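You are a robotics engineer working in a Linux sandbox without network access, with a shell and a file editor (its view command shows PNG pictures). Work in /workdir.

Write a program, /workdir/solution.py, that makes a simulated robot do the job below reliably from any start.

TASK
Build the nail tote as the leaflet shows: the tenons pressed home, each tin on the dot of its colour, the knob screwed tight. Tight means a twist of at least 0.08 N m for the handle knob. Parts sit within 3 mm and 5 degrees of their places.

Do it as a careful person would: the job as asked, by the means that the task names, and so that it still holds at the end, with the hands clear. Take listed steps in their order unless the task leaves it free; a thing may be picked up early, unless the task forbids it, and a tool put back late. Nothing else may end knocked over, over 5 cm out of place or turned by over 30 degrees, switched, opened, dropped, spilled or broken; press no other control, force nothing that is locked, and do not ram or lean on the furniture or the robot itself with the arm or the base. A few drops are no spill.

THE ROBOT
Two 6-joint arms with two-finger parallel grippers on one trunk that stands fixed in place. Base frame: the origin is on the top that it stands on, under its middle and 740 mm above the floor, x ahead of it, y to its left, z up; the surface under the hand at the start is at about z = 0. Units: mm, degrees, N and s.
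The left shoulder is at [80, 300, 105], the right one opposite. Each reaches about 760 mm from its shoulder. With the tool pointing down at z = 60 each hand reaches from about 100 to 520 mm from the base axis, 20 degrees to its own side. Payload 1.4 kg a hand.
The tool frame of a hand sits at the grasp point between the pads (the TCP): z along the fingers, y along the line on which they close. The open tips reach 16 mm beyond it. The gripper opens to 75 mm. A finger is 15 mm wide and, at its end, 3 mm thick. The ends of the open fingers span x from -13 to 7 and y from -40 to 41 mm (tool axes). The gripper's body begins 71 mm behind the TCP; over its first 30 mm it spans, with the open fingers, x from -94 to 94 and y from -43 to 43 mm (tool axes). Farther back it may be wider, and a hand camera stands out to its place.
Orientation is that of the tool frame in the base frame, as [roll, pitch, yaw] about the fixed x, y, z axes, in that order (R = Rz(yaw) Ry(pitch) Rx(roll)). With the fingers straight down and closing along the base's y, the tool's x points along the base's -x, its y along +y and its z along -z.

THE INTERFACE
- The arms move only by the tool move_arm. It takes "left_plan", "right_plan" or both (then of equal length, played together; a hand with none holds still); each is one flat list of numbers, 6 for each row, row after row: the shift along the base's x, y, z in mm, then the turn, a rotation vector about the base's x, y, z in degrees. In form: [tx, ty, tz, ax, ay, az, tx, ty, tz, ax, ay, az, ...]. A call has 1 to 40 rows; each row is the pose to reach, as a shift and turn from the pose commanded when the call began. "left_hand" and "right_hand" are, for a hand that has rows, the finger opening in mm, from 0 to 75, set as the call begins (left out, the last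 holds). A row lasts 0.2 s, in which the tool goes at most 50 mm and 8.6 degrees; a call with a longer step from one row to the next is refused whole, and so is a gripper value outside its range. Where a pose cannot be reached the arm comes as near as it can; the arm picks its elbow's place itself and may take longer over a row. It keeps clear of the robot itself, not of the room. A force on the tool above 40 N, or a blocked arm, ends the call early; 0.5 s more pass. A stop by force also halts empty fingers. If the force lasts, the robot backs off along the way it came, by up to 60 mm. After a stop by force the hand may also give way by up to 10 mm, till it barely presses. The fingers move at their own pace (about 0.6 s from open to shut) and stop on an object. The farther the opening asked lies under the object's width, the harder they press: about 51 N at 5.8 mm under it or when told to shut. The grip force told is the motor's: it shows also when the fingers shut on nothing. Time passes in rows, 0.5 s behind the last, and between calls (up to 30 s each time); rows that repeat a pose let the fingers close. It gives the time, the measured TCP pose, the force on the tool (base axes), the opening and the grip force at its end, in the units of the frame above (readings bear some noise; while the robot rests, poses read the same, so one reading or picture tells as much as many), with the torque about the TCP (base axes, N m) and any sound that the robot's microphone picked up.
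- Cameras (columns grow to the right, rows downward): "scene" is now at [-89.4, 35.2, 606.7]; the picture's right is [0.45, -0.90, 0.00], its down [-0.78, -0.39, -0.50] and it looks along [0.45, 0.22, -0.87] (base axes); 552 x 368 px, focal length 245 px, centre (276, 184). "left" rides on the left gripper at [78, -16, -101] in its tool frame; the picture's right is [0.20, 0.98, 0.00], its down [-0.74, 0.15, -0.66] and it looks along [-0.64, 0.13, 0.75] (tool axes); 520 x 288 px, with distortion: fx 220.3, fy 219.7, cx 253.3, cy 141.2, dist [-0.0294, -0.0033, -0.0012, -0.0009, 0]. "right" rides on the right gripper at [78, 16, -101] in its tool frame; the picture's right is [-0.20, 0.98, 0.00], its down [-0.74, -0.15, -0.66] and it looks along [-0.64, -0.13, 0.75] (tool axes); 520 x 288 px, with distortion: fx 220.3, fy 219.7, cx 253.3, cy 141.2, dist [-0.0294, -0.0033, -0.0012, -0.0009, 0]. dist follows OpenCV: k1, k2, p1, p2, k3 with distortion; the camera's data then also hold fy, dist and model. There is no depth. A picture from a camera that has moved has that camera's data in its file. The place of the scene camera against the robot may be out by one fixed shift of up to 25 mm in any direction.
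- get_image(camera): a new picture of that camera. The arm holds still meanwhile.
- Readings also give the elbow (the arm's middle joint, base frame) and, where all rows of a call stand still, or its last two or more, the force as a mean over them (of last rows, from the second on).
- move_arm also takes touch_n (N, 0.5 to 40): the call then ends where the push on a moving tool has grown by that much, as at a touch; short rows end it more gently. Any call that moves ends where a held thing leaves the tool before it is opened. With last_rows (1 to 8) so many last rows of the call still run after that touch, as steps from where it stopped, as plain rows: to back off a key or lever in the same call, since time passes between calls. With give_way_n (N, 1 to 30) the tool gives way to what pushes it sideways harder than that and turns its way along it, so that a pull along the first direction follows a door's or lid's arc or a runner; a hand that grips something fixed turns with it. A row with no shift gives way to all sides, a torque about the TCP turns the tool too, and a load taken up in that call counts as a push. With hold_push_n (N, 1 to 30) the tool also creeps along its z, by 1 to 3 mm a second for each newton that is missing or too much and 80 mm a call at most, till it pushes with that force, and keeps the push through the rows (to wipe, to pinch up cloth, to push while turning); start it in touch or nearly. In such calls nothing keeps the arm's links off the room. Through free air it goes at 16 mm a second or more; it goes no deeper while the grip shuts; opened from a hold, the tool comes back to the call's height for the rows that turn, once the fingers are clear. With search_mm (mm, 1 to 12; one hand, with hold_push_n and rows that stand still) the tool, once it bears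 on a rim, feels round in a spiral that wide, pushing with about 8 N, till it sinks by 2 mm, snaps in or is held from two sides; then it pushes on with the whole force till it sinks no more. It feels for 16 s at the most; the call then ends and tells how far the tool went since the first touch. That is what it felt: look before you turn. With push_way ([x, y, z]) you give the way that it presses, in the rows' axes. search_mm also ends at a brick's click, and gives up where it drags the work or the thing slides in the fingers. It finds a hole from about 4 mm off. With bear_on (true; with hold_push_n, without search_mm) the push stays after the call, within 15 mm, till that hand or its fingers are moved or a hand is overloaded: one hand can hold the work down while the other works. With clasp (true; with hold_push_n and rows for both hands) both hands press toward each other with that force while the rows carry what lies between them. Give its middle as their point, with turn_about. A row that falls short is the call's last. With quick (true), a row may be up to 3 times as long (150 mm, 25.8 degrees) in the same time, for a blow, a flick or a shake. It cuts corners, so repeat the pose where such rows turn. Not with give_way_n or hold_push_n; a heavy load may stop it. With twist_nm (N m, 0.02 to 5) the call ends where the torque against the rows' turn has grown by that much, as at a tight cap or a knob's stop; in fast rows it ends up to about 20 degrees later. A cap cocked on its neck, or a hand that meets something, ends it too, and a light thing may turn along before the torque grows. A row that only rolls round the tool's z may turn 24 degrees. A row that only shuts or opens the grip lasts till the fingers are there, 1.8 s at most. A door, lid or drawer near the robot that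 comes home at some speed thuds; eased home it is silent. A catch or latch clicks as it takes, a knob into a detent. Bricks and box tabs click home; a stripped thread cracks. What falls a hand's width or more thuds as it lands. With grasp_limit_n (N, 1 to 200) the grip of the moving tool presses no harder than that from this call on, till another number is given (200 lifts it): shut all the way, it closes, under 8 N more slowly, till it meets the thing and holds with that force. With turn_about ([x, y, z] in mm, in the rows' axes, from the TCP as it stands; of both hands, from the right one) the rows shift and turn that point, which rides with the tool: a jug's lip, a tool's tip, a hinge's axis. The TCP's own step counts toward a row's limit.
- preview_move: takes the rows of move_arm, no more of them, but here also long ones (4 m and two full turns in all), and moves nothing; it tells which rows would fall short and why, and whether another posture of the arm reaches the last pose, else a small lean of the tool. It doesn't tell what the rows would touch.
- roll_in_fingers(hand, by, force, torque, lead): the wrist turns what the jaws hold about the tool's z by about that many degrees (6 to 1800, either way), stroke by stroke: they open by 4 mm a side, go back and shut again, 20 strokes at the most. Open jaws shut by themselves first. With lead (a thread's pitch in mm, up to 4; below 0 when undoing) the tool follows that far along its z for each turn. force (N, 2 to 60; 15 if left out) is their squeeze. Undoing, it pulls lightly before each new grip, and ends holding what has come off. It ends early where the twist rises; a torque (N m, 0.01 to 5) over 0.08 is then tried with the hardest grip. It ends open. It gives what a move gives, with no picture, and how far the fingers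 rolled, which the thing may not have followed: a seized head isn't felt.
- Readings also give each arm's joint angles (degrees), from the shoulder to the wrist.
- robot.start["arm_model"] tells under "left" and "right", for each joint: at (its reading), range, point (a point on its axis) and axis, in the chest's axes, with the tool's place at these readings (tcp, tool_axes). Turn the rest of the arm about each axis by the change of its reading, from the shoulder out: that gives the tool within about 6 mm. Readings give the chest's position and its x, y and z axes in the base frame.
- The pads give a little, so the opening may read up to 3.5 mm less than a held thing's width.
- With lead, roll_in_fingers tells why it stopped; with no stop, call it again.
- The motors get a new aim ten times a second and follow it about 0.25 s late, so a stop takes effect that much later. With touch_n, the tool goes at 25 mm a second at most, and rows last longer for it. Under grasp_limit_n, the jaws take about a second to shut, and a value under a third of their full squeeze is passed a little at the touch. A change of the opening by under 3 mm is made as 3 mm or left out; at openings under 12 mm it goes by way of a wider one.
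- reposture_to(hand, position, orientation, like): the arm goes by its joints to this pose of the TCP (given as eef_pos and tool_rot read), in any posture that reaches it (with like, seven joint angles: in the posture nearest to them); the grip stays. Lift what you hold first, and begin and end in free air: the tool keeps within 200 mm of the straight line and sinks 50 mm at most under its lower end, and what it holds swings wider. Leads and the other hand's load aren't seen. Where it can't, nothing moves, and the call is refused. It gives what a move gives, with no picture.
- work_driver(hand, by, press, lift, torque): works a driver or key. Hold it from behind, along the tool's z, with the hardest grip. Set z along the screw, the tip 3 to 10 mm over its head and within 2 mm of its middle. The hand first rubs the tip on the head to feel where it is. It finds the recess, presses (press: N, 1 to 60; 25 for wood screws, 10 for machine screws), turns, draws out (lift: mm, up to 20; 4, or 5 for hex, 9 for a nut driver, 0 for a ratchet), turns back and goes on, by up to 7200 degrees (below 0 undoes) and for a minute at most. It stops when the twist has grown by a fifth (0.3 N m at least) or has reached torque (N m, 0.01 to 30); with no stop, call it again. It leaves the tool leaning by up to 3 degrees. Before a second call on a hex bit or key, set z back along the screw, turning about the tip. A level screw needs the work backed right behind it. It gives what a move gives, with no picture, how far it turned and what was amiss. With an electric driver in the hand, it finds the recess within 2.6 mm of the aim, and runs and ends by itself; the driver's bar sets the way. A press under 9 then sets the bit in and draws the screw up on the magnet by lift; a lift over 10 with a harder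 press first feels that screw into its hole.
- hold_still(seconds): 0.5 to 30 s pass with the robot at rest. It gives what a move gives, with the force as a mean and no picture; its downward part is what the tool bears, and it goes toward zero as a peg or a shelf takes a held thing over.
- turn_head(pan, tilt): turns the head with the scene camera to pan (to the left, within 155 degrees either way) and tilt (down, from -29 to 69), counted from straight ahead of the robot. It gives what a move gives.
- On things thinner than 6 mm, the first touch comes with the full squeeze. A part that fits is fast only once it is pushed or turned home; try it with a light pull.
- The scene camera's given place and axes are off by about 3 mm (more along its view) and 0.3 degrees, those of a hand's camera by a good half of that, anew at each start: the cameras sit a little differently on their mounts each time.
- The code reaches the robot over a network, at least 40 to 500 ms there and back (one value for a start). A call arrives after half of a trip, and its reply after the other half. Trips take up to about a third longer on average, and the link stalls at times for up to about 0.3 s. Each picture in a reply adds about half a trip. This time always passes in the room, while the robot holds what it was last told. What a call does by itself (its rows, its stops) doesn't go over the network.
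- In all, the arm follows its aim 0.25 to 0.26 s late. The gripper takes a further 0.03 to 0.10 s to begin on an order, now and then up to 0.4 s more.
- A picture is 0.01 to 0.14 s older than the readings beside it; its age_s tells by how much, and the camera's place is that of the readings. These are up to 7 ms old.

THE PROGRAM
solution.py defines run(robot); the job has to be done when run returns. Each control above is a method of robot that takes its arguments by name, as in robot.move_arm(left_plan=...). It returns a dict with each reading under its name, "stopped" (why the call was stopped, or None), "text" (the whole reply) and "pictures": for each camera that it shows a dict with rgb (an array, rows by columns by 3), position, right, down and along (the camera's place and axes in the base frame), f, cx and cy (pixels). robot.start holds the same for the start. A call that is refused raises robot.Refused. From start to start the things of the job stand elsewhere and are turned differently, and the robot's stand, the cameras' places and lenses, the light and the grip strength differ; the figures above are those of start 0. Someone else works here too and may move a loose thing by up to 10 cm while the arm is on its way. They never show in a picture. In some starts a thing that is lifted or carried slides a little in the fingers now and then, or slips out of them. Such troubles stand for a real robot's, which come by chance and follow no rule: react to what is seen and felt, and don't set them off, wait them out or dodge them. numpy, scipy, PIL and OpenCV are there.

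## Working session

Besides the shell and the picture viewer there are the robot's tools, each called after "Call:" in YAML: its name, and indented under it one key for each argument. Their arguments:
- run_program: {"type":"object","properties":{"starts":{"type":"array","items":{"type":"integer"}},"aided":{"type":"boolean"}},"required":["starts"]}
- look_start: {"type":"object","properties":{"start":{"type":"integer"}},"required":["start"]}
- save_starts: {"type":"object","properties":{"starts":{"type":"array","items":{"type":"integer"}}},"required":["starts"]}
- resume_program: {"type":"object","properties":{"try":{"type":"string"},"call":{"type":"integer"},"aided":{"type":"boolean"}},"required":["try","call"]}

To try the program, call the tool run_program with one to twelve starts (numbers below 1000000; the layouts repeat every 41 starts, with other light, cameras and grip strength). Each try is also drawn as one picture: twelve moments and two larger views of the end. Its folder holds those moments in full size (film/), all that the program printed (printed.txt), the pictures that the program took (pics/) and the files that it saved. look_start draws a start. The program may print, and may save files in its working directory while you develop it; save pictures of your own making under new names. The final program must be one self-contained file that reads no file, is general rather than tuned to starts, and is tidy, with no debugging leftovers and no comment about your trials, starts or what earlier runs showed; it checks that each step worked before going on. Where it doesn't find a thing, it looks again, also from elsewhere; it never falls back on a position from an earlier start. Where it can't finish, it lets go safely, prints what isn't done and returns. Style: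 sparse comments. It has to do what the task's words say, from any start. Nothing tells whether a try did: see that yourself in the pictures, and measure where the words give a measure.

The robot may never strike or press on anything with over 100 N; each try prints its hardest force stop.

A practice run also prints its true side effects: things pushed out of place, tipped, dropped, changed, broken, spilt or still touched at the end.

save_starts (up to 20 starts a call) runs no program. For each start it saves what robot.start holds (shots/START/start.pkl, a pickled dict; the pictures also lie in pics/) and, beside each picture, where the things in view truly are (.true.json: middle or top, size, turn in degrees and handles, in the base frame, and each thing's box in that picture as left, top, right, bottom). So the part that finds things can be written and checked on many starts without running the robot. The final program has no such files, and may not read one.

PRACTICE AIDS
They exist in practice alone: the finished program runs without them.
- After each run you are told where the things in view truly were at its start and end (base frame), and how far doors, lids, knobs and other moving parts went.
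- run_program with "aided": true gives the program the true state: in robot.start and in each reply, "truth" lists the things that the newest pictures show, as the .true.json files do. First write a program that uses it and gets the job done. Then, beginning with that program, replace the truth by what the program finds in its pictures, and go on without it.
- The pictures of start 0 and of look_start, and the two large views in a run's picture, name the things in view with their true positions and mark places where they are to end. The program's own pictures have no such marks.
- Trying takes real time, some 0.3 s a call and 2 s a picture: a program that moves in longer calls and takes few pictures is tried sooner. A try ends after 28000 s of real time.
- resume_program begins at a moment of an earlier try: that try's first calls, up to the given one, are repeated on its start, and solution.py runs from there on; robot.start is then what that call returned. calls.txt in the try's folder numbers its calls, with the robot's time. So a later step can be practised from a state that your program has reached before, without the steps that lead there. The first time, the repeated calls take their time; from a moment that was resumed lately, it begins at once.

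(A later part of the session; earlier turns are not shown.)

```bash
cd /workdir/dev; cat src/k_run.py
```

```text
# ---------------------------------------------------------------- the whole job

class Build(Handle):
    def get_bearings(self):
        """Finds everything, and from several views of it the errors of both arms."""
        world, rig, pictures = self.world, self.rig, self.rig.robot.start["pictures"]
        for side in SIGN:
            world.observe_fingers(rig.view(side, pictures[side], False))
        rig.anchor()
        self.spot(rig.view("scene", pictures["scene"]), ["floor", "racks", *ROUND])
        self.find("floor", "racks", *ROUND)
        self.look_round()
        rig.take(rig.robot.turn_head(pan=10, tilt=60))
        self.look("scene", *ROUND)
        self.backdrop = self.view, {name: inv(world.eye(self.view)) @ world.where(name) for name in world.kind}

    def look_round(self, sides=tuple(SIGN)):
        """Shows each hand's camera the floor, until it has plainly matched in two views."""
        world = self.world
        for side in sides:
            matched = 0
            for view in VIEWS[side]:
                if matched < 2 and self.watch(side, [world.where("floor")[:3, 3]], *view):
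                    picture, kept = self.rig.view(side), (dict(world.value), world.P)
                    if world.observe(picture, list(world.kind)).get("floor", 0) > 0.55:
                        Survey(world, picture)
                        matched += 1
                    else:
                        world.value, world.P = kept
            self.park(side)
            if not matched:
                raise Trouble(f"the {side} camera does not make out the floor")

    def mislay(self, name):
        """Takes note that a thing is not where it was thought to be."""
        world = self.world
        if name not in self.missing:
            print(">> LOST", name, world.parent[name], "t", self.rig.reply["clock"], offset(world.where(name)))  #D
            seats = [world.where("floor") @ SEATS[name]] if name in SEATS else []
            racked = [world.where("racks") @ RACKED[name]] if name in RACKED else []
            self.missing[name] = world.where(name)[:3, 3], [world.where(name), *seats, *racked]
            world.put(name, NOWHERE, np.zeros(6))

    def free_hands(self):
        """Hands that carry nothing let go of what they grip and get out of the way."""
        world, rig = self.world, self.rig
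        if self.knob_started and world.load("left") == "rod":
            self.leave_rod()
        for side in ("right", "left"):
            if not world.load(side):
                if side == "right" and self.knob_started and norm(rig.miss(side, self.knob_at(0, 0), self.knob_face())[:3]) < 25:
                    self.leave_knob()
                elif rig.busy(side):
                    self.release(side)
                self.park(side)

    def recover(self):
        """After a trouble: looks at what the hands hold and at all loose things, and finds what is missing."""
        world = self.world
        self.free_hands()
        if "floor" not in self.missing:
            if self.look("scene").get("tote", 1) < 0.35 and not world.parent["floor"]:
                world.unsettle("floor", 12.0)
                self.look("scene")
            survey = Survey(world, self.view)
            for name in self.loose():
                if name in ROUND and world.upright(name) and not survey.hidden(name) and not survey.shows(name):
                    self.mislay(name)
        for name, (near, seeds) in list(self.missing.items()):
            rounds = [(near, ANGLES[:3]), (near, ANGLES[3:])] + [(np.array(place), ANGLES[:2]) for place in SWEEP]
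            if not any(self.hunt(name, place, seeds, angles) for place, angles in rounds):
                raise RuntimeError(f"the {name} is nowhere to be seen")
            del self.missing[name]
            report(self, name)  #D
        if self.place is not None and not self.knob_started and not (world.load("left") and self.in_line(world.load("left"))):
            self.fetch_tote()

    def steps(self):
        yield "finding the parts", self.get_bearings
        yield "floor", self.set_floor
        for name in SEATS:
            yield name, functools.partial(self.fit_panel, name)
        for name in DOTS:
            yield name + " tin", functools.partial(self.set_tin, name)
        yield "tins on their dots", self.check_tins
        yield "rod", self.fit_rod
        yield "knob", self.fit_knob

    def attempt(self, step, tries=12):
        self.world.daring = 0
        for tried in range(tries):
            try:
                if tried and self.backdrop:
                    self.recover()
                return step()
            except (Trouble, self.rig.robot.Refused) as trouble:
                print("  TROUBLE", str(trouble)[:70], NPIC[0], [(t.name, t.lineno) for t in traceback.extract_tb(trouble.__traceback__)][1:5])  #D
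                if isinstance(trouble, Lost):
                    self.mislay(trouble.name)
                if type(trouble) is Blocked:
                    self.world.daring = min(self.world.daring + 1, 3)
                if tried == tries - 1:
                    raise

    def withdraw(self):
        """Lets go safely: what a hand holds is stood on the table or lowered onto what is under it."""
        world, rig = self.world, self.rig
        for side in ("right", "left"):
            name = world.load(side)
                if name and name != "floor" and not self.in_line(name):
                    self.move_aside(name, world.where("floor"))
                if world.load(side) and not self.in_line(name):
                    height = apply(world.where(name), SHAPES[world.kind[name]].bulk)[:, 2].min()
                    rig.line(side, raised(world.where(side), -height), 5, touch_n=6)
                if world.load(side):
                    world.put(name, world.where(name), np.ones(6))
                    self.release(side)
            self.free_hands()


ANGLES = ((0, 10), (45, 30), (-45, 30), (0, 45), (70, 15), (-70, 15))
SWEEP = ((250, -380, 0), (250, 380, 0), (110, 0, 0), (450, -130, 0), (450, 170, 0), (20, -450, 0), (20, 450, 0))
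VIEWS = {"left": ((-40, 10, 230), (0, 30, 200), (-20, 20, 280), (-60, 30, 200), (10, 10, 240)),
         "right": ((75, 35, 260), (45, 20, 220), (60, 25, 300), (30, 35, 220), (80, 20, 230))}


def run(robot):
    job = Build(robot)
    steps = list(job.steps())
    try:
        while steps:
            job.attempt(steps[0][1])
            steps.pop(0)
    except Exception as trouble:
        print(f"Stopped: {trouble}. Not done:", ", ".join(label for label, _ in steps))
    job.withdraw()
```

```bash
cd /workdir/dev; cat src/h_hands.py
```

```text
# ---------------------------------------------------------------- looking, picking up and putting down

TIPS = (0, 0, 16)
PADS = np.array([-1.5, 0, 9])
STILL, HALF_TURNS, TURNS = (pose(Rz(np.arange(0, 360, step))) for step in (360, 180, 15))
NOWHERE = shift(0, 0, -500)
LEANS = pose(Rx(np.arange(-36, 37, 12)))
LIKE_POSES = {"floor": STILL, "tin": TURNS, "knob": TURNS, "rod": LEANS}
THICK = {"cross": 8, "end": 12, "long": 8, "side": 8}


def raised(T, height):
    return shift(0, 0, height) @ T


class Grasp:
    """A tool pose in a thing's frame, the room beside each finger on taking and leaving, and the rise that frees them."""

    def __init__(self, R, at, width, room, rise, cost=0.0, upward=1.0):
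        self.G, self.width, self.rise, self.cost, self.upward = pose(R, at), width, rise, cost, upward
        self.openings = tuple(min(width + 2 * gap, 75) for gap in room)

    def out(self, T, share=1.0):
        way = unit(self.upward * (UP - T[..., :3, 1] * T[..., 2:3, 1]) - T[..., :3, 2])
        return pose(T[..., :3, :3], T[..., :3, 3] + way * share * self.rise / np.maximum(way[..., 2:], 0.7))

    def stages(self, poses, lift):
        """The tool poses on the way to and from a thing at each of these poses."""
        T = poses @ self.G
        return T, self.out(T, 0.5), self.out(T), raised(T, lift)


def overreach(tilt):
    """How far the fingertips reach below the middle of the pads."""
    return 7 * np.cos(np.radians(tilt)) + 6 * abs(np.sin(np.radians(tilt)))


def round_grasps(kind, tilts=(0, 10, 20, 30, 37, 42, -10, -20), room=11, yaw=0, aside=0, lean=0):
    """Fingertips on the top of a tin or on the foot of the knob; steeply tilted ones take a tin by its middle."""
    out = []
    for tilt in tilts:
        R, height = down(yaw, tilt) @ Rx(lean), overreach(tilt) + (43.5 if kind == "tin" else 3 + abs(lean) / 4)
        if not -35 < tilt < 55:
            height = 36 if kind == "tin" else 10
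        out.append(Grasp(R, UP * height - R @ (PADS + [aside, 0, 0]), 40 if kind == "tin" else 28, (room, 4.5), 30,
                         min(abs(tilt), 60) / 15 + (room < 8) + aside / 4 + abs(lean) / 10))
    return out


def panel_grasps(kind):
    """Fingers on both faces, from above."""
    height, rise = {"cross": (35, 31), "end": (130, 48)}.get(kind, (39, 27))
    places = {"cross": (-20, 20, -40, 40, 46), "end": (0,), "long": (-50, -55, -60), "side": (-12, -6, 0, 8, -55, -70)}
    return [Grasp(down(0, tilt), [x, 0, height], THICK[kind], (6.5, 6.5), rise, abs(tilt) / 12 + abs(x) / 20)
            for x in places[kind] for tilt in (0, 8, 15, 22, 30, 40, -7, -12, -16)]


def edge_grasps(kind):
    """For a panel that has fallen over: fingers on two edges, from one face, or on both faces from below."""
    spans = {"cross": [(44, 20, 40), (17, 14, 52)], "end": [(68, 20, 40)],
             "long": [(78, 20, 40), (55, 20, 40), (10, 20, 40)], "side": [(x, 20, 40) for x in (109, 78, 55, 10)]}[kind]
    places = [(s * x, z, width, yaw, tilt) for x, z, width in spans for s in (1, -1) for yaw in (0, 180) for tilt in (0, 20, -15)]
    places += [(0, -10, 60, 270, tilt) for tilt in (0, 20) if kind in ("cross", "end")]
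    out, half = [], THICK[kind] / 2
    for (x, z, width, yaw, tilt), spare, room in itertools.product(places, (-4, 1.2), (8, 4.5)):
        R = Rx(-90) @ down(yaw, tilt)
        cost = abs(tilt) / 10 + (spare > 0) + (room < 8) + (kind == "end") * abs(x) / 20
        out.append(Grasp(R, [x, overreach(tilt) + spare - half, z] - R @ PADS, width, (room, room), 26, cost, 0))
    return out + [Grasp(Rx(180) @ down(yaw, tilt), [spans[0][0], 0, 1], 2 * half, (6.5, 6.5), 30, 2, 0)
                  for yaw in (0, 180) for tilt in (0, 20)]


def rod_grasps(*places, depth=6):
    """Fingers across the rod, at places given as (x, yaw), the best first."""
    return [Grasp(down(yaw, tilt), [x, 0, 0] - down(yaw, tilt) @ [-1.5, 0, depth], 16, (8, 8), 28, 2 * k + abs(tilt) / 15)
            for k, (x, yaw) in enumerate(places) for tilt in (0, 10, 20, 30, -10)]


def all_grasps(kind):
    if kind == "floor":
        return [Grasp(down(yaw, tilt), [0, 0, 7 + abs(tilt) / 8], 54, (2.5, 2.5), 20, abs(tilt) / 5)
                for yaw in (90, 270) for tilt in (0, 10, 20, -10)]
    if kind in THICK:
        return panel_grasps(kind) + edge_grasps(kind)
    if kind == "rod":
        return rod_grasps(*itertools.product((-20, -60, 25), (0, 180)), depth=10)
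    grasps = round_grasps(kind, (0, 15, 30, 42, 50, 56, 62, 75, 90, 130, -15, -30, -42, -48, -70, -90, -130))
    for yaw, (aside, lean) in itertools.product((0, 7.5), ((0, 0), (3.5, 0), (1.5, 15), (1.5, -15))):
        grasps += round_grasps(kind, (0, 15, 30, 42, 50, -10, -20, -30), 5, yaw, aside, lean)
    for yaw, tilt, room in itertools.product((90, 270), (0, 25), (8, 4.5)) if kind == "tin" else ():
        R = Ry(-90) @ down(yaw, tilt)
        grasps.append(Grasp(R, UP * TIN_HEIGHT / 2 - R @ (PADS + [0, 0, 4]), TIN_HEIGHT, (room, 4.5), 30, 4))
    return grasps


class Plan:
    """Which hand takes a thing how, and which of the thing's like poses it has at the pick and at the goal."""

    def __init__(self, score=-np.inf, ease=-np.inf, side=None, grasp=None, turn_from=None, turn_to=None):
        self.score, self.ease, self.side, self.grasp = score, ease, side, grasp
        self.turn_from, self.turn_to = turn_from, turn_to


class Hands:
    def __init__(self, robot):
        self.rig, self.backdrop, self.place = Rig(robot), None, None
        self.world, self.plans, self.missing, self.hints, self.snaps = self.rig.world, {}, {}, [], 0

    def look(self, camera, *loose):
        """Takes a picture and fits to it the tote, the racked and held things, and these loose ones."""
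        world = self.world
        names = [name for name in world.kind if world.parent[name] or name in ("floor", *loose)]
        surprises = [name for name in names if world.parent[name] in (None, *SIGN)]
        self.view = self.rig.view(camera)
        shares = world.observe(self.view, names, surprises)
        if shares.get("tote", 1) < 0.3 and self.place is not None and not world.parent["floor"]:
            scene = self.rig.view("scene")
            moved = world.weigh("floor", world.pushes(scene, "floor"), (scene, self.view))
            print("  sought tote", round(moved, 1), offset(world.where("floor")))  #D
            if moved > 5:
                raise Trouble("the tote has been pushed")
        return shares

    def look_both(self, side):
        """Looks from both hands, and makes sure that what one of them holds has not slid between the pads."""
        world, name, views = self.world, self.world.load(side), []
        for camera in (side, OTHER[side]):
            self.look(camera)
            views.insert(0, self.view)
        if name not in (None, "knob"):
            search = Search(world, name)
            for view in views:
                search.add(view)
            T = search.in_hand()
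            if world.distance(name, T) > 4:
                moved = world.weigh(name, [T], views)
                print(">> slid" if moved else "  not slid", name, round(moved, 1), NPIC[0])  #D
                if moved > 9:
                    raise Trouble(f"the {name} has slid in the fingers")

    def inspect(self, side):
        """Has the other hand look at what this one holds."""
        world, name = self.world, self.world.load(side)
        if not self.rig.busy(OTHER[side]):
            keys = apply(world.where(name), SHAPES[world.kind[name]].corners * 0.6 + SHAPES[world.kind[name]].corners.mean(0) * 0.4)
            across = world.where(side)[:3, 1]
            toward = unit(keys.mean(0) - arm_base(OTHER[side]))
            if self.watch(OTHER[side], keys, heading(toward + across * np.sign(across @ toward)), 40):
                self.look_both(side)

    def spot(self, view, names):
        """Looks for these things anywhere in a picture. Returns those that it has not found."""
        world, survey, missing = self.world, Survey(self.world, view), []
        for name in names:
            if name == "floor":
                T, match = survey.floor()
                if match > 0.45:
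                    world.put(name, T, [12, 12, 0.1, 0.1, 0.1, 3], kind=name)
            elif name == "racks":
                T, match = survey.racks()
                if match > 0.35:
                    world.put(name, T, [12, 12, 0.1, 0.05, 0.05, 3])
                    for part, place in RACKED.items():
                        world.put(part, place, [1, 0.7, 0.3, 1.5, 0.1, 0.4], name, part.split()[0])
            else:
                T, match = survey.round_thing(name)
                if match > 0.55:
                    world.put(name, T, [10, 10, 0.1, 0.1, 0.1, 0], kind="tin" if name in DOTS else name)
            if match <= {"floor": 0.45, "racks": 0.35}.get(name, 0.55):
                missing.append(name)
                self.hints.append((match, name, *T[:2, 3]))
            else:
                world.observe(view, list(RACKED) if name == "racks" else [name])
        return missing

    def find(self, *names):
        """Finds things from the head, and then from the hands, with the arms out of the way."""
        for side in SIGN:
            self.park(side)
        for pan in (15, -25, 50):
            self.rig.take(self.rig.robot.turn_head(pan=pan, tilt=60))
            names = self.spot(self.rig.view("scene"), names)
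            if not names:
                return
        hints = [(x, y) for match, name, x, y in sorted(self.hints, reverse=True) if name in names and match > 0.25]
        for x, y in hints[:4] + [(x, y * s) for x, y in ((150, 100), (400, 100), (330, 300)) for s in (1, -1)]:
            side = "left" if y > 0 else "right"
            self.watch(side, [[x, y, 30]], heading([x, y, 0] - arm_base(side)), 10, 260)
            names = self.spot(self.rig.view(side), names)
            self.park(side)
            if not names:
                return
        raise Trouble("cannot find " + ", ".join(names))

    def hunt(self, name, near, seeds, angles):
        """Looks for a thing that has fallen or been moved, however it lies, until two views in a row agree on it."""
        world, search = self.world, Search(self.world, name)
        world.put(name, NOWHERE, np.zeros(6))
        self.look("scene")
        search.add(self.view, self.backdrop if name in RACKED else None)
        search.strew(near)
        if name not in RACKED:
            survey = Survey(world, self.view)
            seeds = seeds + [(survey.floor() if name == "floor" else survey.round_thing(name))[0]]
        T, score = search.at_rest(np.array(seeds))
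        sides = sorted((side for side in SIGN if not world.load(side)), key=lambda side: norm(arm_base(side) - T[:3, 3]))
        for (turn, tilt), side in itertools.product(angles, sides):
            world.lay(name, T, 4)
            middle = apply(T, search.shape.corners.mean(0))
            likely = score > (0.3 if len(search.views) == 1 else 0.12)
            key = middle if likely else near * [1, 1, 0]
            if self.watch(side, [key], heading(key - arm_base(side)) + turn, tilt, 230 if likely else 300):
                self.look(side, *(other for other in self.loose() if other != name))
                search.add(self.view)
                if not likely:
                    search.strew(near)
                seeds = seeds + [T]
                T, score = search.at_rest(np.array(seeds))
                world.lay(name, T, 3)
                share = world.observe(self.view, [name]).get(name, 0)
                moved = norm(apply(T, search.shape.corners.mean(0)) - middle)
                print("  hunt", name, side, NPIC[0], round(score, 2), round(share, 2), round(moved, 1), offset(T))  #D
                self.park(side)
                if len(search.views) > 2 and score > 0.12 and moved < 6 and max(share, score - 0.1) > 0.35:
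                    return True
                if len(search.views) > 2 and score < 0.05:
                    break
        world.put(name, NOWHERE, np.zeros(6))
        return False

    def loose(self):
        return [name for name in self.world.kind if not self.world.parent[name] and name not in ("floor", *self.missing)]

    def park(self, side):
        if self.world.load(side):
            raise Blocked(f"the {side} hand is busy")
        if not self.rig.parked(side):
            self.rig.go(side, PARKED[side])

    def go(self, side, T, **options):
        room = Room(self.world, side)
        if room.apart(room.joints(T) - room.zero)[1] < 25:
            self.rig.make_way(side)
        try:
            self.rig.go(side, T, **options)
        except Blocked:
            self.park(OTHER[side])
            self.rig.go(side, T, **options)

    def viewpoint(self, room, keys, yaw, tilt, distance):
        world, side = self.world, room.side
        mount, best = world.mount[side], (np.inf, None)
        ray = mount[:3, :3] @ unit(np.array([0, -0.3, 1]))
        balls, solids = Room.arm_balls(world, OTHER[side]), world.solids()
        options = itertools.product(range(-90, 91, 15), range(-45, 31, 15), (1, 1.25, 1.55, 1.9))
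        for cost, turn, lean, scale in sorted((abs(a) / 20 + abs(b) / 15 + 4 * (c - 1), a, b, c) for a, b, c in options):
            if cost > best[0]:
                break
            R = down(yaw + turn, tilt + lean)
            eye = keys.mean(0) - R @ ray * distance * scale
            T = pose(R, eye - R @ mount[:3, 3])
            if room.ease(T) > 14:
                way = unit(keys - eye)
                hidden = (norm(np.cross(way[:, None], balls[:, :3] - eye)) < balls[:, 3]).any(1)
                for _, solid, frame in solids:
                    hidden |= solid.hides(apply(inv(frame), eye), apply(inv(frame), keys - 12 * way))
                best = min(best, (cost + 10 * hidden.mean(), T), key=lambda b: b[0])
        return best[1]

    def watch(self, side, keys, yaw, tilt=35, distance=200.0, later=()):
        """Brings a hand's camera to where it sees these points, clear of the other tool's later poses."""
        for berth in (22, 45, 75):
            room = Room(self.world, side, 75, later=later, berth=berth)
            T = self.viewpoint(room, np.array(keys, float), yaw, tilt, distance)
            if T is not None:
                with contextlib.suppress(Blocked):
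                    self.rig.go(side, T, 75)
                    return True
        return False

    def grasp_room(self, name, side, opening):
        return Room(self.world, side, opening, (name, OTHER[side]), False, sight=name in DOTS)

    def plan(self, name, grasps, turns_from, goal, turns_to, lift, sides=("right", "left")):
        """The best way to take a thing from where it is to the goal, lifting it by so much at both."""
        world, best = self.world, Plan()
        ends = list(zip((world.where(name) @ turns_from, goal @ turns_to), lift))
        if world.parent[name] in SIGN:
            sides, ends[0], turns_from = [world.parent[name]], (goal @ turns_to, 0), turns_to
            grasps = [self.present_grasp(name)]
        for side in sides:
            room_for = functools.cache(functools.partial(self.grasp_room, name, side))
            for grasp in sorted(grasps, key=lambda g: g.cost):
                cost, found = grasp.cost + sides.index(side), []
                for (poses, height), opening in zip(ends, grasp.openings):
                    if min([24] + [score for score, _, _ in found]) - cost > best.score:
                        room = room_for(opening)
                        ease = room.ease(*grasp.stages(poses, height))
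                        score = 1.5 * (np.minimum(ease, 12) + np.minimum(ease, 4))
                        score -= abs(room.joints(poses @ grasp.G)[:, 4:] - [90, 0]) @ [0.02, 0.01]
                        found.append((score.max(), ease[score.argmax()], score.argmax()))
                if len(found) == 2 and min(found)[0] - cost > best.score:
                    (_, ease_from, i), (_, ease_to, j) = found
                    best = Plan(min(found)[0] - cost, min(ease_from, ease_to), side, grasp, turns_from[i], turns_to[j])
        return best

    def present_grasp(self, name):
        grasp = self.plans[self.world.parent[name]].grasp
        grasp.G = inv(self.world.value[name])
        return grasp

    def usable(self, name, side, grasps, T, turns, lift):
        """Plans for all ways in which this hand can get at a thing that has the pose T."""
        room_for = functools.cache(functools.partial(self.grasp_room, name, side))
        return [Plan(min(ease, 10) - grasp.cost, ease, side, grasp, turn) for grasp in grasps
                for ease, turn in zip(room_for(grasp.openings[0]).ease(*grasp.stages(T @ turns, lift)), turns) if ease > 1]

    def plan_hand_over(self, name, goal, lift):
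        """The best way for one hand to hold a panel out to the other, which takes it to the goal or else hands it back."""
        world, kind, plans = self.world, self.world.kind[name], [Plan()]

        def turned(plans):
            return [Plan(plan.score, plan.ease, plan.side, plan.grasp, turn) for plan in plans for turn in HALF_TURNS]

        takes = {side: turned(self.usable(name, side, panel_grasps(kind), goal, HALF_TURNS, lift)) for side in SIGN}
        gives = {side: [Plan(10, 10, side, self.present_grasp(name), np.eye(4))] if world.load(side) == name else
                 self.usable(name, side, all_grasps(kind), world.where(name), HALF_TURNS, 50)
                 for side in ([world.parent[name]] if world.parent[name] in SIGN else SIGN)}
        plans += [self.meeting(name, gives[side], takes[OTHER[side]]) for side in gives]
        for side in gives if max(plan.ease for plan in plans) < 1 else ():
            for _, grasps in itertools.groupby(edge_grasps(kind), lambda grasp: grasp.width):
                there = self.meeting(name, gives[side], turned([Plan(-g.cost, 10, OTHER[side], g) for g in grasps]))
                if there.ease >= 1 and self.meeting(name, turned([there.next]), takes[side]).ease >= 1:
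                    plans.append(there)
        return max(plans, key=lambda plan: (plan.ease >= 1, plan.score))

    def meeting(self, name, gives, takes, n=30000):
        """Tries many poses in the air, with any two of these plans. Returns the giver's, with the pose and the taker's."""
        if not gives or not takes:
            return Plan()
        world, random = self.world, np.random.default_rng(int(self.world.P.trace() * 1000))
        turns = Rz(random.uniform(0, 360, n)) @ Rx(np.degrees(np.arccos(random.uniform(-1, 1, n)))) @ Rz(random.uniform(0, 360, n))
        poses = pose(turns, random.uniform([150, -180, 110], [420, 120, 300], (n, 3)))
        score, parties = -poses[:, 2, 3] / 80, []
        for plans in (gives, takes):
            k = random.integers(len(plans), size=n)
            room = self.grasp_room(name, plans[0].side, max(plan.grasp.openings[0] for plan in plans))
            tools = poses @ np.array([plan.turn_from @ plan.grasp.G for plan in plans])[k]
            score += np.array([plan.score for plan in plans])[k] + np.minimum(room.slack(room.joints(tools)), 15)
            parties.append((plans, k, room, tools))
        score += np.minimum(norm(parties[0][3][:, :3, 3] - parties[1][3][:, :3, 3]), 120) / 8
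        best = Plan()
        for i in np.argsort(-score)[:150]:
            (A, a), (B, b) = (Room.balls(room.side, np.eye(4), room.hand, room.joints(tools[i]) - room.zero)
                              for _, _, room, tools in parties)
            P = apply(poses[i], SHAPES[world.kind[name]].bulk)
            eases = [(norm(A[:, None] - B) - a[:, None] - b).min() - Room.BERTH, parties[0][2].spare(P).min() - 30, P[:, 2].min() - 30]
            eases += [room.ease(tools[i], plans[k[i]].grasp.out(tools[i], 1.5)) - 8 for plans, k, room, tools in parties]
            give, take = (plans[k[i]] for plans, k, _, _ in parties)
            total = score[i] + 2 * min(*eases, 14)
            if total > best.score:
                best = Plan(total, min(*eases, give.ease, take.ease), give.side, give.grasp, give.turn_from, give.turn_from)
                best.meeting, best.next = poses[i], Plan(0, take.ease, take.side, take.grasp, inv(give.turn_from) @ take.turn_from)
        return best

    def hand_over(self, name, plan):
        world, giver = self.world, plan.side
        print("  hand over", name, giver, round(plan.ease, 1), offset(plan.grasp.G), offset(plan.meeting), offset(plan.next.grasp.G))  #D
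        self.pick(name, plan, 50)
        self.go(giver, plan.meeting @ plan.turn_to @ inv(world.value[name]))
        self.inspect(giver)
        self.take(name, plan.next)
        self.release(giver)
        self.park(giver)

    def take(self, name, plan):
        """Brings the fingers round a thing, by sight, and shuts them."""
        world, rig, side, grasp = self.world, self.rig, plan.side, plan.grasp
        if world.parent[name] == side:
            return
        if plan.ease < 0:
            raise Lost(name) if name in self.loose() else Blocked(f"no hand can get at the {name}")
        self.plans[side] = plan

        def tool(share=0.0):
            return grasp.out(world.where(name) @ plan.turn_from @ grasp.G, share)

        self.go(side, tool(1.2), opening=grasp.openings[0])
        for _ in range(4):
            share = self.look(side, name).get(name, 0)
            if name in ROUND and world.upright(name):
                if share < 0.5 and not Survey(world, self.view).shows(name):
                    raise Lost(name)
            elif not world.parent[name] and share < (0.35 if name == "floor" else 0.15):
                raise Lost(name)
            rig.line(side, tool(0.75), 8)
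            rig.ensure_free(side)
            self.look(side, name)
            rig.settle(side, tool(0.75), 1.0, TIPS, (1, 1, 0.2, 0.5, 0.5, 0.5), 3)
            a = rig.miss(side, tool(), TIPS)  #D
            rig.line(side, tool(), 8)
            b = rig.miss(side, tool(), TIPS)  #D
            rig.settle(side, tool(), 1.5, TIPS, (1, 1, 1, 0.3, 0.3, 0.3), 2)
            print("  pick", name, side, a[:3], b[:3], rig.miss(side, tool(), TIPS)[:3], round(plan.ease, 1))  #D
            if abs(rig.miss(side, tool(), TIPS)[2]) < 4:
                break
            rig.line(side, tool(1.2), 10)
        else:
            fixed = world.parent[name] in ("floor", *SIGN)
            raise Trouble(f"the fingers do not get round the {name}") if fixed else Lost(name)
        if not -4 < rig.grip(side, 0) - grasp.width < 2.5:
            self.release(side)
            fixed = world.parent[name] in SIGN or world.parent[name] == "floor" and world.kind[name] in THICK
            raise Trouble(f"the fingers have missed the {name}") if fixed else Lost(name)
        error = offset(inv(world.where(side)) @ tool())
        world.put(name, nudge(error * [1, 0, 1, 0, 1, 0]) @ inv(grasp.G), np.zeros(6), side)
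        world.doubt_in_hand(name, [0.8, 0.25, 0.8, 0.4, 0.8, 0.4])

    def pick(self, name, plan, lift):
        """Takes a thing and lifts it by so much; one that is held already is only lifted clear."""
        world, side = self.world, plan.side
        if world.parent[name] == side:
            room, heights = Room(world, side), np.arange(0, 71, 5)
            gaps = room.gaps(room.joints(np.array([raised(world.where(side), h) for h in heights])))
            lift = heights[np.minimum(np.min(gaps, 0), 8).argmax()]
        self.take(name, plan)
        self.rig.line(side, raised(world.where(side), lift), 14)

    def release(self, side):
        rig, plan = self.rig, self.plans[side]
        rig.relax(side)
        rig.grip(side, plan.grasp.openings[1])
        rig.line(side, plan.grasp.out(self.world.where(side)), 14)

    def put_down(self, name, plan, goal, lift):
        """Sets a held thing down on the table."""
        world, rig, side, rest = self.world, self.rig, plan.side, goal @ plan.turn_to

        def tool(height):
            return raised(rest, height) @ inv(world.value[name])

        self.go(side, tool(lift))
        if world.kind[name] in THICK or abs(plan.grasp.G[2, 2]) < 0.8:
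            self.inspect(side)
        self.look(side)
        rig.line(side, tool(5), 14)
        if world.kind[name] in THICK:
            rig.settle(side, tool(5), 0.8, world.value[name][:3, 3], (0.05, 0.05, 0.2, 1, 1, 0.1))
        rig.line(side, tool(-2), 4)
        rig.relax(side)
        T = world.where(name)
        print("  put", name, offset(inv(rest) @ T))  #D
        turn = pose(Rz(vrot(T[:3, :3] @ rest[:3, :3].T)[2]), [*T[:2, 3], rest[2, 3]])
        world.put(name, turn @ pose(rest[:3, :3]), [0.1] * 6)
        world.unsettle(name, 2.0)
        self.release(side)
        self.look(side, name)

    def free_spots(self, name, reserved, rest):
        """Places on the table, clear of all things and of the reserved floor pose, each with the turns that fit there."""
        room, kind = Room(self.world, "left", without=(name, "right")), self.world.kind[name]

        def spare(P):
            return np.minimum(room.spare(P), SHAPES["floor"].distance(apply(inv(reserved), P)) - 10)

        spots = np.array([[x, y, 10] for x in range(60, 501, 20) for y in range(-320, 321, 20)], float)
        gaps = spare(spots)
        home = [240, -150] if name in ROUND else self.world.where(name)[:2, 3] * 0.5 + [130, 0]
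        turns = TURNS @ RESTS[kind][rest]
        if rest:
            turns = np.r_[turns, turns @ HALF_TURNS[1]]
        for k in [k for k in np.argsort(norm(spots[:, :2] - home) - 4 * np.minimum(gaps, 80)) if gaps[k] > 42][:150:3]:
            spot = shift(*spots[k, :2], 0)
            P = SHAPES[kind].bulk @ back_turn(turns[:, :3, :3]) + (spot @ turns)[:, None, :3, 3]
            fits = spare(P.reshape(-1, 3)).reshape(len(turns), -1).min(1) > 15
            if fits.any():
                yield spot, turns[fits]

    def roomiest(self, name, plans):
        """Close to the robot's body: the hand and the grasps that its own check leaves most room."""
        here, tried = self.world.where(name), []
        plans = sorted(sorted(plans, key=lambda plan: -plan.score)[:70], key=lambda plan: plan.grasp.openings)
        for plan in plans:
            grasp = copy.copy(plan.grasp)
            grasp.G = plan.turn_from @ grasp.G
            if abs(self.rig.arms[plan.side].opening - grasp.openings[0]) > 4:
                self.rig.grip(plan.side, grasp.openings[0])
            tried.append((self.rig.leeway(plan.side, grasp.stages(here, 65)) + plan.score, plan.side, grasp))
        best, side, _ = max(tried, key=lambda t: t[0])
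        print("  roomiest", len(plans), *["%s%.0f/%.0f" % (s[0], v - p.score, p.ease) for (v, s, _), p in zip(tried, plans)])  #D
        return [side], [grasp for score, hand, grasp in tried if hand == side and score > best - 1]

    def move_aside(self, name, reserved, planner=None, need=8, rest=0):
        """Takes a thing to a free spot; with a planner, to one from which that finds a plan of such ease."""
        world, kind, start, parent = self.world, self.world.kind[name], self.world.value[name], self.world.parent[name]
        like, here = LIKE_POSES.get(kind, HALF_TURNS), world.where(name)
        grasps, sides, turns_from = all_grasps(kind), ("right", "left"), like
        if parent not in SIGN:
            plans = [plan for side in SIGN for plan in self.usable(name, side, grasps, here, like, 65)]
            grasps = [grasp for grasp in grasps if any(plan.grasp is grasp for plan in plans)]
            cramped = mount_gaps(here[:3, 3]) < 75 or norm(here[:2, 3]) < 120
            if cramped and 0 < max((plan.ease for plan in plans), default=0) < 11:
                (sides, grasps), turns_from = self.roomiest(name, plans), STILL
        for spot, turns in self.free_spots(name, reserved, rest) if grasps else ():
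            while len(turns):
                plan = self.plan(name, grasps, turns_from, spot, turns, (65, 65), sides)
                if plan.ease < 1:
                    break
                world.value[name], world.parent[name] = spot @ plan.turn_to, None
                good = planner is None or planner().ease > need
                world.value[name], world.parent[name] = start, parent
                if good:
                    print("  aside", name, plan.side, round(plan.ease, 1), offset(plan.grasp.G), offset(spot @ plan.turn_to))  #D
                    self.pick(name, plan, 65)
                    self.put_down(name, plan, spot, 65)
                    return True
                turns = [T for T in turns if min(norm(offset(inv(T) @ plan.turn_to @ L)[3:]) for L in like) > 40]
                turns = np.array(turns)
        return False

    def make_handy(self, name, planner, need=6):
        """Where no hand can well take a thing to its goal, stands it somewhere better, if need be lying in between."""
        world, kind, floor = self.world, self.world.kind[name], self.world.where("floor")

        def standing():
            spot = shift(*world.where(name)[:2, 3], 0)
            return self.plan(name, all_grasps(kind), LIKE_POSES.get(kind, HALF_TURNS), spot, TURNS @ RESTS[kind][0], (65, 65))

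        if planner().ease >= (0 if world.parent[name] in SIGN else need) or self.move_aside(name, floor, planner, need + 2):
            return
        if not world.upright(name) and len(RESTS[kind]) > 1 and self.move_aside(name, floor, standing, 4, 1):
            self.move_aside(name, floor, planner, need + 2)
        if planner().ease < 0:
            self.move_aside(name, floor, planner, 1)
```

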